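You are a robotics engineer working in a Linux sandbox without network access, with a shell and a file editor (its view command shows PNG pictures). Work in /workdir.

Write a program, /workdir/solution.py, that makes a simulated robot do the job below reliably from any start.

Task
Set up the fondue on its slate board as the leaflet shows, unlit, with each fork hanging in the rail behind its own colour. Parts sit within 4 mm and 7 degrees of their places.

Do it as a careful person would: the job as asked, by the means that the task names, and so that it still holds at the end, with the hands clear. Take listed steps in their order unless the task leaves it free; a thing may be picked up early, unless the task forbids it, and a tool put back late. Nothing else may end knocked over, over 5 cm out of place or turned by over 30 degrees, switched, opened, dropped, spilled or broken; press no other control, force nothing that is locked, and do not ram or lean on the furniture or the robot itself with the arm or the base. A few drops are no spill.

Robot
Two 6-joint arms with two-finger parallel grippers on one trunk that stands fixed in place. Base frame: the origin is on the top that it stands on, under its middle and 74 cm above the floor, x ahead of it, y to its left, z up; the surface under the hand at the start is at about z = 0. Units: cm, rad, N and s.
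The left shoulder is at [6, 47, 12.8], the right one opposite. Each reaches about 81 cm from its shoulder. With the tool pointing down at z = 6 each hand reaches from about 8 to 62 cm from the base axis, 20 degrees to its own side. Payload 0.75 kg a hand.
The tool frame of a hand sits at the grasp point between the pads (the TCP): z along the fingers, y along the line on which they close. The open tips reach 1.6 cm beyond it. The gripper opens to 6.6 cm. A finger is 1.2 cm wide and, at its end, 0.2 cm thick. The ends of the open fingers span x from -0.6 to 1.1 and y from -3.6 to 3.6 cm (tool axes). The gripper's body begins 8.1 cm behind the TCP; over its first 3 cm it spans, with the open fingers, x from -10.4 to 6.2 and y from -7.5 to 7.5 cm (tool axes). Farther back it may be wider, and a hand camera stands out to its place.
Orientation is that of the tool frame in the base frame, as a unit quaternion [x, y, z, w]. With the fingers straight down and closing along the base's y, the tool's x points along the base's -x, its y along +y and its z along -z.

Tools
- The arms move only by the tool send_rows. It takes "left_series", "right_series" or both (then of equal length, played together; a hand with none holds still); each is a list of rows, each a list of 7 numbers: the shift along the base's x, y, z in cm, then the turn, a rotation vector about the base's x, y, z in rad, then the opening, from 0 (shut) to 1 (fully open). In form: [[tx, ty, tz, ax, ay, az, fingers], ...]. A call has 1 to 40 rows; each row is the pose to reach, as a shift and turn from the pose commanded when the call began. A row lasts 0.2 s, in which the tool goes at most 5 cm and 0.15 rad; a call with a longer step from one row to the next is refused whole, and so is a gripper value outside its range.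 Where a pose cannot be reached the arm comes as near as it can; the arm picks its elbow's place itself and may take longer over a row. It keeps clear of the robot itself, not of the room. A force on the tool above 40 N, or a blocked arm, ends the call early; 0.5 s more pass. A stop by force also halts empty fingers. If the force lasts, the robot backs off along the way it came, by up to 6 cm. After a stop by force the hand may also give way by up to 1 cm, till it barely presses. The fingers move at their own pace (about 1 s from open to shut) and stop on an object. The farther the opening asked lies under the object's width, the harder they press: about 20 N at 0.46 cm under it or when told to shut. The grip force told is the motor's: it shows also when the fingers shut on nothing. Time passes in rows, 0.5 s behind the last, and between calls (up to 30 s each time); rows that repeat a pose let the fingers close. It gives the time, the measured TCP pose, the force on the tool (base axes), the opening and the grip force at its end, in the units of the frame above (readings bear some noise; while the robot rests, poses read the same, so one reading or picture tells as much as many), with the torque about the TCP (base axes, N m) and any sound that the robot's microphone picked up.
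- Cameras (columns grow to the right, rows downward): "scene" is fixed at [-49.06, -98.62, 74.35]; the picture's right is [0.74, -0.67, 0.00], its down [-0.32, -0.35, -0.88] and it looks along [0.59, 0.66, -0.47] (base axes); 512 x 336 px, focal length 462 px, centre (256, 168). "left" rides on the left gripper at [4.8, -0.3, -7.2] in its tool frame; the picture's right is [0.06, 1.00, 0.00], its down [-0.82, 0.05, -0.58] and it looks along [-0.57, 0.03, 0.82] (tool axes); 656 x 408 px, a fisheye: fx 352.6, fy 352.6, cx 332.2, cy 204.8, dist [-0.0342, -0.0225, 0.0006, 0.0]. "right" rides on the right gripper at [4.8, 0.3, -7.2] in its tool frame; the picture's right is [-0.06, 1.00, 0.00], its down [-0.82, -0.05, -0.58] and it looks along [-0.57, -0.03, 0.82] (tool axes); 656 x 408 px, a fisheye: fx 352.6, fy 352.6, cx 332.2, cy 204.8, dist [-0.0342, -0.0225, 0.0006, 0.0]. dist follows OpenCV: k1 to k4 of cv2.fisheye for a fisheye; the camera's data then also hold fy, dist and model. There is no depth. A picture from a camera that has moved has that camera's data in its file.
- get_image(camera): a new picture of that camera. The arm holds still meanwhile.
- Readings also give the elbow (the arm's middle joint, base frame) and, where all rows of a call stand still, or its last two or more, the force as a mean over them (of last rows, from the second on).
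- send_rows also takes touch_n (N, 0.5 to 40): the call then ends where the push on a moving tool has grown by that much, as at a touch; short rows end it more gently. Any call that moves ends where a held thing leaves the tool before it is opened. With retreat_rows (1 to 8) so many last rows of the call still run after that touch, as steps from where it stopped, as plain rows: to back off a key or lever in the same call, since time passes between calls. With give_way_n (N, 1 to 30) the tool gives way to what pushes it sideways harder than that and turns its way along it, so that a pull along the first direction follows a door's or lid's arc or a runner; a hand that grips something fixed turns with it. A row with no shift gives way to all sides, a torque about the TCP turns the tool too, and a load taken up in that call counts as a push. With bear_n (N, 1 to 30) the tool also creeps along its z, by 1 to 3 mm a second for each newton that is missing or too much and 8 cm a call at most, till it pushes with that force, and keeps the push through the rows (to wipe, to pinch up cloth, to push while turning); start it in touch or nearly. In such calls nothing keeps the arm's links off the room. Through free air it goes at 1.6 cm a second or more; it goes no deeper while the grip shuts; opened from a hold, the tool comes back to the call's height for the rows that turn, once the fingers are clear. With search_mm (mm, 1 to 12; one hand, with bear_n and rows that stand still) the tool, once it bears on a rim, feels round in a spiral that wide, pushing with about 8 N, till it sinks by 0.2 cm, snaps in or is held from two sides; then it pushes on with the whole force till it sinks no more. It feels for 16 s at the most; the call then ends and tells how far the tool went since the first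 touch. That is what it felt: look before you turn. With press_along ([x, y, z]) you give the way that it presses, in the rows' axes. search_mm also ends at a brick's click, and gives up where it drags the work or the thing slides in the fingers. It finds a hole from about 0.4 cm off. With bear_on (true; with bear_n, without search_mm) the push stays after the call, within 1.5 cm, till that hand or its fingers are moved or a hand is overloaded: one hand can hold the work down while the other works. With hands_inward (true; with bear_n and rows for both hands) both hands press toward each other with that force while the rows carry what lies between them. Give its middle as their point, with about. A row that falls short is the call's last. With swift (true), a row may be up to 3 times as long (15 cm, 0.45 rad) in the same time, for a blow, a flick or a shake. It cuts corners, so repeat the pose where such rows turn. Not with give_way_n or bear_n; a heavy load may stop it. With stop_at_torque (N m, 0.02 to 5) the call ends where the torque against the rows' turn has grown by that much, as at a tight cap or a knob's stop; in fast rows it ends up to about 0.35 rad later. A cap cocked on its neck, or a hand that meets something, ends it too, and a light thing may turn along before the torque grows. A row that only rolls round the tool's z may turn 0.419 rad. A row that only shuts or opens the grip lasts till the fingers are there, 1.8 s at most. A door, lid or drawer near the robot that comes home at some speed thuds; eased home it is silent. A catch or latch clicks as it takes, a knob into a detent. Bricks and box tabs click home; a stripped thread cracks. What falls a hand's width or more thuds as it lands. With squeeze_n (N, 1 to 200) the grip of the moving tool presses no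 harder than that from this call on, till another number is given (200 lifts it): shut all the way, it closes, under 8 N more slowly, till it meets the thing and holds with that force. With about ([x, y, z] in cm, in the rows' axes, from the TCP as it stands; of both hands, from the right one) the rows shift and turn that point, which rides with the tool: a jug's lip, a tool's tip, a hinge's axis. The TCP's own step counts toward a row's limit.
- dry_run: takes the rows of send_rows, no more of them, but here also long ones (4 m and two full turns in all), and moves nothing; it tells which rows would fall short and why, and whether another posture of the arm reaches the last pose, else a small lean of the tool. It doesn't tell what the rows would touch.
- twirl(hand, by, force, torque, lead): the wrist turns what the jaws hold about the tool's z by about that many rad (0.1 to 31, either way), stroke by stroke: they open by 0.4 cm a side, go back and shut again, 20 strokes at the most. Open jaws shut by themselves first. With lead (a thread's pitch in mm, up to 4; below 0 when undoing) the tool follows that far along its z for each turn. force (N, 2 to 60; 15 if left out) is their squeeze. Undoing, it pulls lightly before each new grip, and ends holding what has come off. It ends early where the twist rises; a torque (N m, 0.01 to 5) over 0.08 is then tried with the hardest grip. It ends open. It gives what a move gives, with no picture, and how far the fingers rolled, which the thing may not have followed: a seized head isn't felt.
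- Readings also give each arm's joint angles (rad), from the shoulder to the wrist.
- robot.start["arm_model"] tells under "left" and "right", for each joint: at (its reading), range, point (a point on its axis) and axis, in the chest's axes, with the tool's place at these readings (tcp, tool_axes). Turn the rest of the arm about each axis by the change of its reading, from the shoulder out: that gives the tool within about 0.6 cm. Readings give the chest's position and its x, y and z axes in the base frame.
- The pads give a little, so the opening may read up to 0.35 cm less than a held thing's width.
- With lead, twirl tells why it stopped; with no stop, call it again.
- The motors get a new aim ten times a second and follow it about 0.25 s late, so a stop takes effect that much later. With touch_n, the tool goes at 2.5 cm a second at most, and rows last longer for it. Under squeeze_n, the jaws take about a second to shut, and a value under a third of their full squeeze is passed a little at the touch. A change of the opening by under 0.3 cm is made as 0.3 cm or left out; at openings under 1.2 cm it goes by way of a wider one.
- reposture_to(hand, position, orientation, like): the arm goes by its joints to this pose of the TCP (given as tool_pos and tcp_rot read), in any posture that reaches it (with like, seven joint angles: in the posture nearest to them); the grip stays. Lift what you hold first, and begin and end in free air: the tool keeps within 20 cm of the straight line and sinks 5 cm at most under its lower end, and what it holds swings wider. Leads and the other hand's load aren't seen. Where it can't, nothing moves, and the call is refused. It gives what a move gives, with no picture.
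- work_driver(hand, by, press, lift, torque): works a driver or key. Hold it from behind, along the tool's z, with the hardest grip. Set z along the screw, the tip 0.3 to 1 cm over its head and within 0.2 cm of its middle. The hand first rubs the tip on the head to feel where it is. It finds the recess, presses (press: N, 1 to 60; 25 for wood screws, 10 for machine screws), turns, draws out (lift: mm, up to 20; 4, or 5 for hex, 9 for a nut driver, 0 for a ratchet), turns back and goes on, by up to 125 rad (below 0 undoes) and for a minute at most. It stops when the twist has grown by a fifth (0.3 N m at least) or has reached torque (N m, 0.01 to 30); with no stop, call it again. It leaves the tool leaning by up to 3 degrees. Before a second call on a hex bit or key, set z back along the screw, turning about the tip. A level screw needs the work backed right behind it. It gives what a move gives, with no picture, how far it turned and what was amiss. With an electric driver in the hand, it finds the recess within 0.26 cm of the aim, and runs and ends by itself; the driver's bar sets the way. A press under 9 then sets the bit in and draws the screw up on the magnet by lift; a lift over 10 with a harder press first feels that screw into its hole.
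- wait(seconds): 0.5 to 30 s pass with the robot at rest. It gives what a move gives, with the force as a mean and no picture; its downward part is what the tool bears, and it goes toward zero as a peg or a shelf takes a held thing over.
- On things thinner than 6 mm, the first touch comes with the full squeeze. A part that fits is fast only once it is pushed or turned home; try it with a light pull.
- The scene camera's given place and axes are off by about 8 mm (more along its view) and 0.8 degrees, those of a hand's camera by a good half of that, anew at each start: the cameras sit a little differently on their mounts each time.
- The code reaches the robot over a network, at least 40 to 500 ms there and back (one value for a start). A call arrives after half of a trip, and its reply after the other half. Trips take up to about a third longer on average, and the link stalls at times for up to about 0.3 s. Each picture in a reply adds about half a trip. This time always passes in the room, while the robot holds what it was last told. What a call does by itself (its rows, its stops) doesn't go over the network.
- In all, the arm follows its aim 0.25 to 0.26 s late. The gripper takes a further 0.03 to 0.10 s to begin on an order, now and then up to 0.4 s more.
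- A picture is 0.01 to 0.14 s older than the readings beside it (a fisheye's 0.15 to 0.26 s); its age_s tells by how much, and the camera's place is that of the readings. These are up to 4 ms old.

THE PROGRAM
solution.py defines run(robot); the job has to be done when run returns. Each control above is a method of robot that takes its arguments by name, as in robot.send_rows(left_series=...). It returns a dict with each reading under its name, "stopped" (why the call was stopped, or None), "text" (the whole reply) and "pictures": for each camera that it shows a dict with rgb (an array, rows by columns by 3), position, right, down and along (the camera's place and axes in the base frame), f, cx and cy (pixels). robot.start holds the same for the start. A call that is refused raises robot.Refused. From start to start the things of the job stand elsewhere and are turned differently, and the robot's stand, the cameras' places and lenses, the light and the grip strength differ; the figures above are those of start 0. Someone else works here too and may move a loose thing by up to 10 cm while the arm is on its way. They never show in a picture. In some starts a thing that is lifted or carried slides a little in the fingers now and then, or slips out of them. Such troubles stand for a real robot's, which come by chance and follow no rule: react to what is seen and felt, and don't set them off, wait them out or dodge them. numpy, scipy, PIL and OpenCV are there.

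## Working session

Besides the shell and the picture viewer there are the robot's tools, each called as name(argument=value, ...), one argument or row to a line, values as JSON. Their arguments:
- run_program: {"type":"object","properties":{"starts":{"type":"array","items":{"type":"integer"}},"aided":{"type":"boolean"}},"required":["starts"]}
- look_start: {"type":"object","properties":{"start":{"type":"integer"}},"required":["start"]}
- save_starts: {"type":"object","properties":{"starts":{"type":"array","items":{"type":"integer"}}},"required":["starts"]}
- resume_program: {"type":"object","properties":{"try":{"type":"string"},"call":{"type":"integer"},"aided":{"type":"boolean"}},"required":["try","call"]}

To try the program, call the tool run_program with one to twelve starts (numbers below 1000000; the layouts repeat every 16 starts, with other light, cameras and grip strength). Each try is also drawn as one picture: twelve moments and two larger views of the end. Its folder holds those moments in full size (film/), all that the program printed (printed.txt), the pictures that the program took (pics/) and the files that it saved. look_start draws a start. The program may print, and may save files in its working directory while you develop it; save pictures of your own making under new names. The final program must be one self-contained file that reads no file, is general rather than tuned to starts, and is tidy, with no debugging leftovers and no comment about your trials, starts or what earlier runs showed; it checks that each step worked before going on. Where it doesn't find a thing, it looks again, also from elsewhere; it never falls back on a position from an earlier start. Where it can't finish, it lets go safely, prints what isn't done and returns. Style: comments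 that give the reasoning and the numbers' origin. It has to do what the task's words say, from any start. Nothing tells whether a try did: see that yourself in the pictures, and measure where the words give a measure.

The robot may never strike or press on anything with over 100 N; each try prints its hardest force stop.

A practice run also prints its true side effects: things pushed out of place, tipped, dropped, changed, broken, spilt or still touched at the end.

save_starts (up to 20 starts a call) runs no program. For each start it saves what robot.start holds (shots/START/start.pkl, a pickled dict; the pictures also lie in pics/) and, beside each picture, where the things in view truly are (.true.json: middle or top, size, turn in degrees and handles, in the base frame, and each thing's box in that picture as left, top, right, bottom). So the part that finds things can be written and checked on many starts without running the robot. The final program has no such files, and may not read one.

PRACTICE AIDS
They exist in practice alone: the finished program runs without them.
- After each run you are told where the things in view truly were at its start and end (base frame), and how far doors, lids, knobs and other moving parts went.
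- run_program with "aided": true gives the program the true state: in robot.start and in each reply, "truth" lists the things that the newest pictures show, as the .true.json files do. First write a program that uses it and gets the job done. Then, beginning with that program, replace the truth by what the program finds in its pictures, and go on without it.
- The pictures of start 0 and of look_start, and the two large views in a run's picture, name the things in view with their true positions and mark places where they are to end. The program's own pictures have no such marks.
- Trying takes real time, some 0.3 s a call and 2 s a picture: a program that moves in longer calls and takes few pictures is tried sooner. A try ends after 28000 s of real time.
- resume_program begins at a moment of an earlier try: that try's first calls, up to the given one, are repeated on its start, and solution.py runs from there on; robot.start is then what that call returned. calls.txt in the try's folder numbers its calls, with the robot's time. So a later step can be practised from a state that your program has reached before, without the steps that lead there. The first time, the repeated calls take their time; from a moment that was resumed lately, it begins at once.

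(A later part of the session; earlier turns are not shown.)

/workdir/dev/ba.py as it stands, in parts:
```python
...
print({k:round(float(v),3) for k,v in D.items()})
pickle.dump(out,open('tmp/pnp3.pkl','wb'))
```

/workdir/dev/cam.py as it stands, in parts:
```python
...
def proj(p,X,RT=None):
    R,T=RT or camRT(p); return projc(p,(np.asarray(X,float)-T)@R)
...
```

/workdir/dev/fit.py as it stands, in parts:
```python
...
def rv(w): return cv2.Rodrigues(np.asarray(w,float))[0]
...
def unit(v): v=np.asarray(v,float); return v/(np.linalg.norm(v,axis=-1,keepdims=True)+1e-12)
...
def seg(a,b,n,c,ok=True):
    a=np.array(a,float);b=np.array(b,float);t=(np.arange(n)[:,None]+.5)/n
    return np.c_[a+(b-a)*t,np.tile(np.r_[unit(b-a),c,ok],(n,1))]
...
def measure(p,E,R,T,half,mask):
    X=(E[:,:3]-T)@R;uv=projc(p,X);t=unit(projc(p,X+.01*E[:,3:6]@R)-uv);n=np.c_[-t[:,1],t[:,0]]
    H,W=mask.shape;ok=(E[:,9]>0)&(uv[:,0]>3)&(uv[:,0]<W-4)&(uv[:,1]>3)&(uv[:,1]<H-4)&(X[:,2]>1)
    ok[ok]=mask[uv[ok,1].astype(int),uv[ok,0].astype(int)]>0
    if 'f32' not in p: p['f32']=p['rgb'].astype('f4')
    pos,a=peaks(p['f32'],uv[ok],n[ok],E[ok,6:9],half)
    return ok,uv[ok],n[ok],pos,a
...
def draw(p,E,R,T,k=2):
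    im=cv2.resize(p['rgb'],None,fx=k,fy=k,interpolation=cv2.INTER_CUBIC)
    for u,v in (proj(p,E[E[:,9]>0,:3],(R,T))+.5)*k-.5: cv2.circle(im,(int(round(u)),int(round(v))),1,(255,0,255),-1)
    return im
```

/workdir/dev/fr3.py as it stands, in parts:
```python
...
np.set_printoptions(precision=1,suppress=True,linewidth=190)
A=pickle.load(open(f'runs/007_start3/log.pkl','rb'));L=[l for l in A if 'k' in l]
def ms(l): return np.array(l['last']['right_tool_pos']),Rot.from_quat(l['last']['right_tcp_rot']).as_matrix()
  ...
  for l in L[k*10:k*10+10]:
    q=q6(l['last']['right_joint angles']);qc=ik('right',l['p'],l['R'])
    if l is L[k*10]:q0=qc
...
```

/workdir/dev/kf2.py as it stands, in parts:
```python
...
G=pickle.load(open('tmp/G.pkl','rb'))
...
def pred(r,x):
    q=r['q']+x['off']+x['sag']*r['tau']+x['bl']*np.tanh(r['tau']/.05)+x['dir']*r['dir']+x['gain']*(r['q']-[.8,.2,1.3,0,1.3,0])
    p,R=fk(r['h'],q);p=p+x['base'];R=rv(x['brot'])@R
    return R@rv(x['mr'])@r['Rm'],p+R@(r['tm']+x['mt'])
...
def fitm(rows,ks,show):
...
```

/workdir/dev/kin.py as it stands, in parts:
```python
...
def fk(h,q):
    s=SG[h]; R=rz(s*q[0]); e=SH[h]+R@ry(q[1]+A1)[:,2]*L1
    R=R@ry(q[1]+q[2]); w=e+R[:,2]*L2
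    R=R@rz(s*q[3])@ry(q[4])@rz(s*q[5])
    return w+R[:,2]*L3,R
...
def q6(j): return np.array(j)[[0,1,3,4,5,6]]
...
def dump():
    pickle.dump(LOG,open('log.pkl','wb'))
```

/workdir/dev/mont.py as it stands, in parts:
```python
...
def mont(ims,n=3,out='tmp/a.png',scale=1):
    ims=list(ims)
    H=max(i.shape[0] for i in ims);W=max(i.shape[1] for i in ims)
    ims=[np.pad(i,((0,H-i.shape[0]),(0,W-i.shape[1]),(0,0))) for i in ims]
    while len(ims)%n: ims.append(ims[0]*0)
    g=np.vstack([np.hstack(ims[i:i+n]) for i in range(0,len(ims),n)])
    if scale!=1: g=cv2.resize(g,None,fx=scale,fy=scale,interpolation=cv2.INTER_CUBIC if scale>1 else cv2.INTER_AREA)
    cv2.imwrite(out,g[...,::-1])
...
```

View /workdir/tmp/a.png

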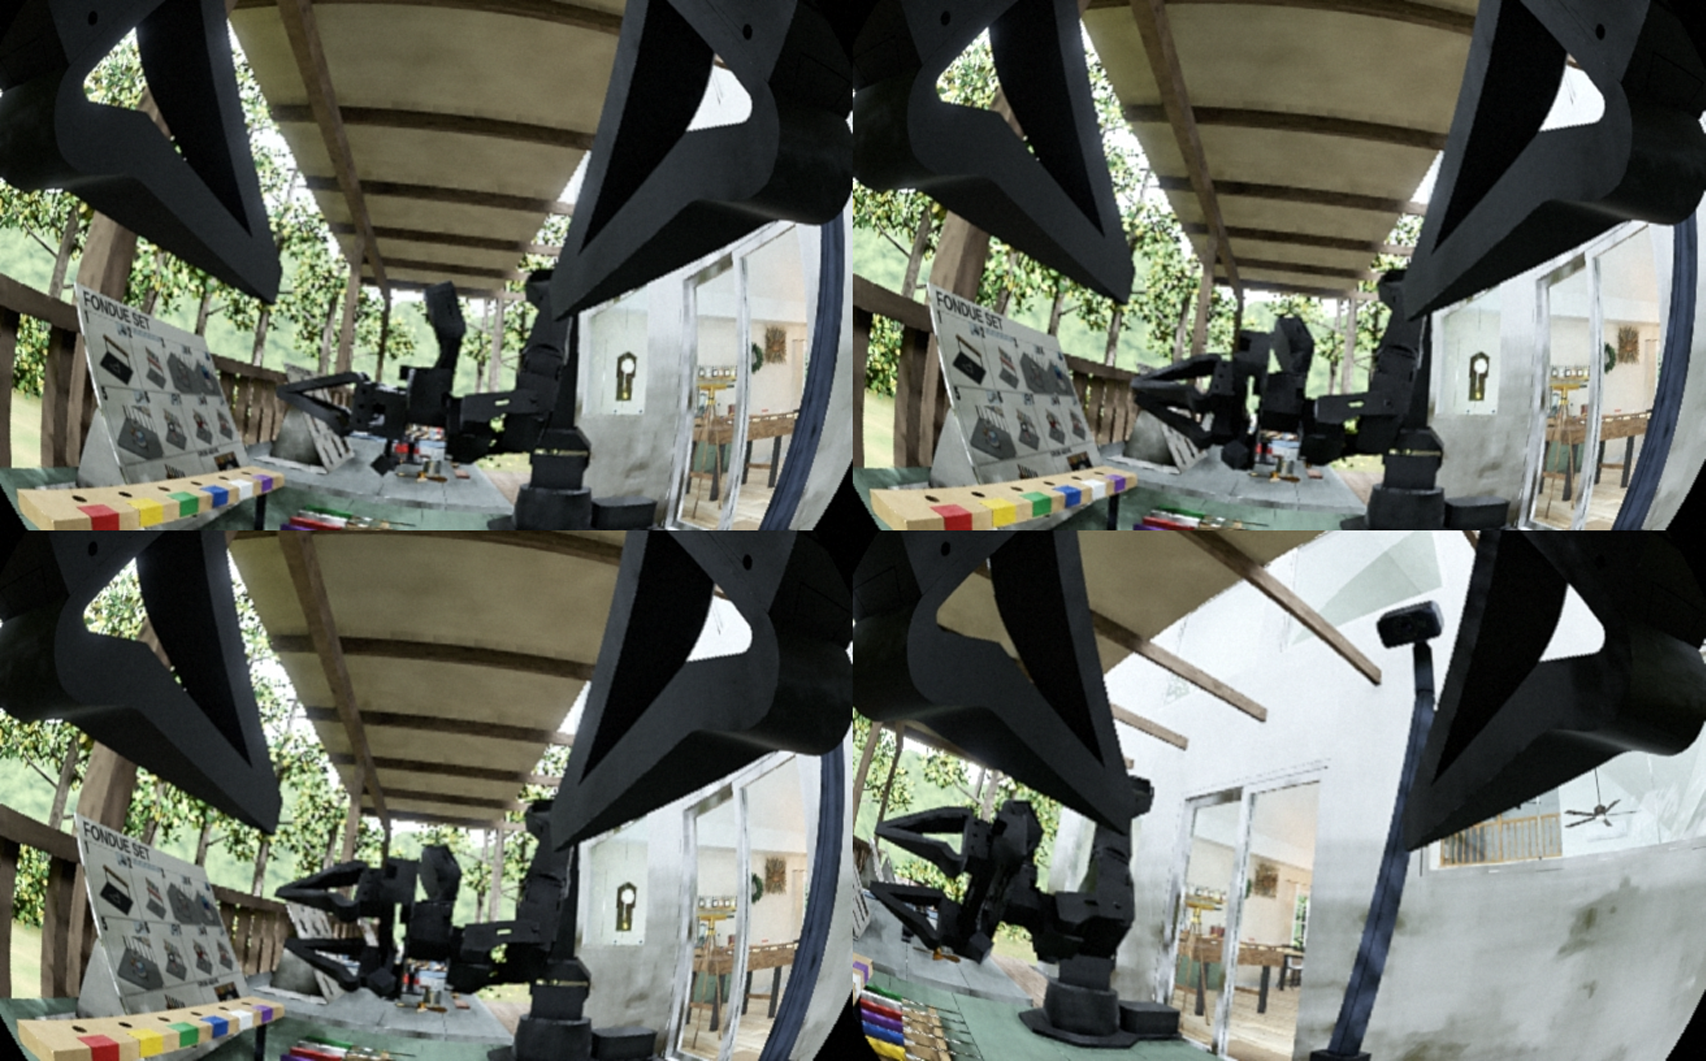

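```bash
cd /workdir; sed -i 's/^    x=un(s.x);print(np.sqrt((err(s.x)\*\*2).mean(0)),\*\[f"{k} {x\[k\]\*(1 if k in(.base.,.mt.) else 57.3)}" for k in show\])/&;return x/' dev/kf2.py; cat > dev/fing.py <<'E'
from kf2 import *
out=pickle.load(open('tmp/pnp3.pkl','rb'));M=[];ims=[]
def grid(im,x0,z0,res):
    for k in range(-30,30):
        u=int(round((k-z0)/res));v=int(round((k-x0)/res))
        if 0<=u<im.shape[1]: im[::4,u]=(255,0,0);cv2.putText(im,str(k),(u,10),0,.35,(255,255,0))
        if 0<=v<im.shape[0]: im[v,::4]=(255,0,0);cv2.putText(im,str(k),(0,v),0,.35,(255,255,0))
    return im
for g,rows in enumerate(G):
    x=fitm(rows,['off','mr','mt','base'],['mt','mr']);Rm=rv(x['mr'])@rows[0]['Rm'];tm=rows[0]['tm']+x['mt']
    p=dict(out[g*30]['l']['pic']);p['rgb']=(255*(np.mean([o['l']['pic']['rgb'] for o in out[g*30:g*30+30]],0)/255)**.5).astype('u1');M.append((p,Rm,tm))
    if g in(0,3,4):
      for y in(-3.3,3.3):
        X,Z=np.meshgrid(np.arange(-3,3,.02),np.arange(-8,3,.02),indexing='ij');uv=proj(p,np.stack([X,0*X+y,Z],-1),(Rm,tm)).astype('f4')
        ims.append(grid(cv2.remap(p['rgb'],uv[...,0],uv[...,1],1),-3,-8,.02))
pickle.dump(M,open('tmp/mounts.pkl','wb'))
A=[l for l in pickle.load(open(f'runs/007_start3/log.pkl','rb')) if 'pic' in l]
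xl=fitm(G[4],['off','mr','mt','base'],[]);xr=fitm(G[5],['off','mr','mt','base'],[]);im2=[]
for l,ax in ((A[0],0),(A[1],1),(A[2],1)):
    R,T=pred(dict(G[4][0],q=q6(l['last']['left_joint angles'])),xl);pr,Rr=fk('right',q6(l['last']['right_joint angles'])+xr['off']);pr+=xr['base']
    X,Z=np.meshgrid(np.arange(-12,9,.05),np.arange(-26,3,.05),indexing='ij');P=np.stack([X*(1-ax),X*ax,Z],-1)@Rr.T+pr;uv=proj(l['pic'],P,(R,T)).astype('f4')
    im2.append(grid(cv2.remap((255*(l['pic']['rgb']/255)**.6).astype('u1'),uv[...,0],uv[...,1],2),-12,-26,.05))
mont([np.vstack([ims[2*i],ims[2*i+1],im2[i][:,30:]]) for i in range(3)],3)
E
python3 dev/fing.py
```

```text
[0.12 0.16 0.11 0.33 0.4  0.42] mt [-0.16  0.2   0.06] mr [-0.3  -0.01  0.02]
[0.15 0.18 0.09 0.36 0.51 0.47] mt [-0.4   0.18  0.79] mr [ 0.25 -0.34  0.02]
[0.08 0.1  0.08 0.32 0.24 0.33] mt [ 0.44 -0.33  0.66] mr [-0.23 -0.38  0.08]
[0.14 0.15 0.07 0.42 0.34 0.44] mt [-0.58 -0.01  0.53] mr [-0.02  0.05 -0.05]
[0.07 0.1  0.05 0.19 0.15 0.24] mt [ 0.96 -0.35 -0.4 ] mr [ 0.25  0.27 -0.02]
[0.06 0.07 0.07 0.18 0.2  0.26] mt [ 0.27  0.02 -0.59] mr [-0.05 -0.08 -0.08]
[0.07 0.1  0.05 0.19 0.15 0.24]
[0.06 0.07 0.07 0.18 0.2  0.26]
```

View /workdir/tmp/a.png

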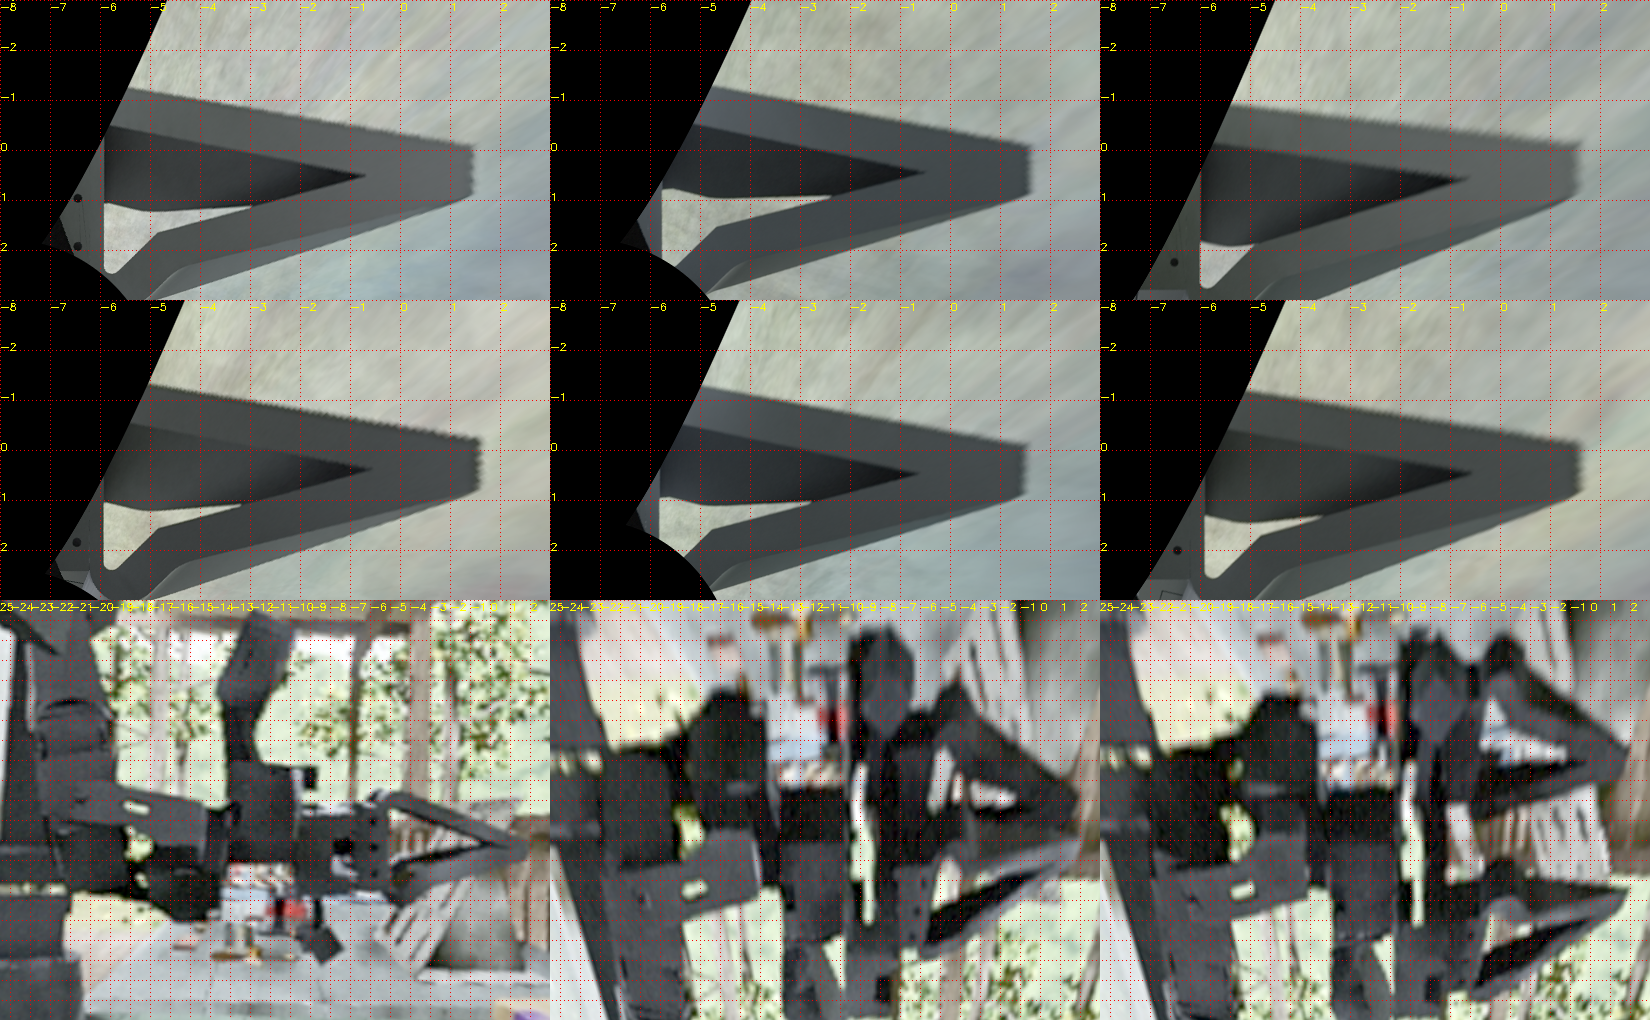

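```bash
cd /workdir; cat > dev/fing2.py <<'E'
from fit import *
np.set_printoptions(precision=2,suppress=True,linewidth=190)
M=[(p,R,t,3.3,i) for i,(p,R,t) in enumerate(pickle.load(open('tmp/mounts.pkl','rb')))]
for m in M: m[0]['rgb']=(255*(m[0]['rgb']/255.)**2).astype('u1')
L=pickle.load(open('runs/004_start7/log.pkl','rb'))
def model(x,w):
    A,B,C,D=x[:12].reshape(4,3)+[0,w,0];o=[]
    for s in(1,-1):
        P=[v*[1,s,1] for v in (C,B,A,D)][::-s]
        o+=[seg(P[i],P[i+1],(14,6,14)[i],-np.ones(3)) for i in range(3)]
    return np.vstack(o)
x=np.r_[.9,0,1.55,-.1,0,1.55,-1.2,.3,-2,1.8,1.0,-1.5,np.zeros(21)]
p=L[25]['pic'];best=(-9,0);g=cv2.GaussianBlur(np.log(p['rgb'].mean(2)+12),(0,0),1.5);E=model(x,3.3);R=M[5][1]
for t in np.mgrid[3.5:6:.07,-1:1.5:.07,-8.5:-6:.15].reshape(3,-1).T:
    uv=proj(p,E[:,:3],(R,t));tt=unit(proj(p,E[:,:3]+.01*E[:,3:6],(R,t))-uv);n=np.c_[-tt[:,1],tt[:,0]]*3;a=np.clip(uv+n,0,[655,407]).astype(int);b=np.clip(uv-n,0,[655,407]).astype(int)
    s=np.clip(g[a[:,1],a[:,0]]-g[b[:,1],b[:,0]],0,1).sum()
    if s>best[0]:best=(s,t)
M+=[(L[25]['pic'],R,best[1],3.305,6),(L[26]['pic'],R,best[1],.585,6),(L[27]['pic'],R,best[1],0,6)]
x0=x.copy()
for half,s in((20,10),(14,6),(9,4),(6,2),(4,1),(3,.7),(3,.7)):
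    H=np.diag(np.r_[np.ones(12)*2,np.ones(18)/.07**2,1,1,1]);b=-H@(x-x0);q=[]
    for p,R,t,w,i in M:
        T=lambda x:t+x[12+3*i:15+3*i]
        ok,uv,n,pos,a=measure(p,model(x,w),R,T(x),half,np.ones((408,656)))
        J=np.stack([((proj(p,model(x+e*1e-4,w)[ok,:3],(R,T(x+e*1e-4)))-uv)*n).sum(1)/1e-4 for e in np.eye(33)],1)
        W=a*np.exp(-.5*(pos/s)**2);W/=W.sum(1,keepdims=True)+.15;H+=(J.T*W.sum(1))@J/s**2;b+=J.T@(W*pos).sum(1)/s**2;q.append((W.sum(1)>.4).mean())
    x+=np.linalg.solve(H,b)
print(np.array(q));print(x.reshape(-1,3))
ims=[]
for k in (0,1,4,7):
    p,R,t,w,i=M[k];T=t+x[12+3*i:15+3*i];im=draw(p,model(x,w),R,T,1)
    for s in(1,-1):
        Hh=(np.array([(.9,0,1.55),(-.1,0,1.55),(-2.2,.7,-5.5),(-2.2,.7,-8),(2.7,1.3,-5),(2.9,1,-7),(1.5,4.2,-5),(1.5,4.2,-8),(-2,4,-8)])+[0,w,0])*[1,s,1]
        P=(Hh[:,None,None]+(Hh[None]-Hh[:,None])[:,:,None]*np.linspace(0,1,5)[:,None]).reshape(-1,3)
        cv2.polylines(im,[cv2.convexHull(proj(p,P,(R,T)).astype('i4'))],True,(255,255,0))
    ims.append(im)
mont(ims,2)
E
python3 dev/fing2.py
```

```text
[1.   1.   1.   0.99 1.   1.   0.96 0.79 0.71]
[[ 0.92 -0.02  1.5 ]
 [-0.14  0.    1.56]
 [-1.13  0.21 -2.03]
 [ 1.53  1.28 -1.47]
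 [ 0.03  0.04  0.02]
 [-0.02 -0.02  0.04]
 [ 0.03  0.01 -0.01]
 [-0.    0.    0.01]
 [-0.01  0.01 -0.03]
 [-0.02  0.01 -0.03]
 [-0.11  0.04 -0.02]]
```

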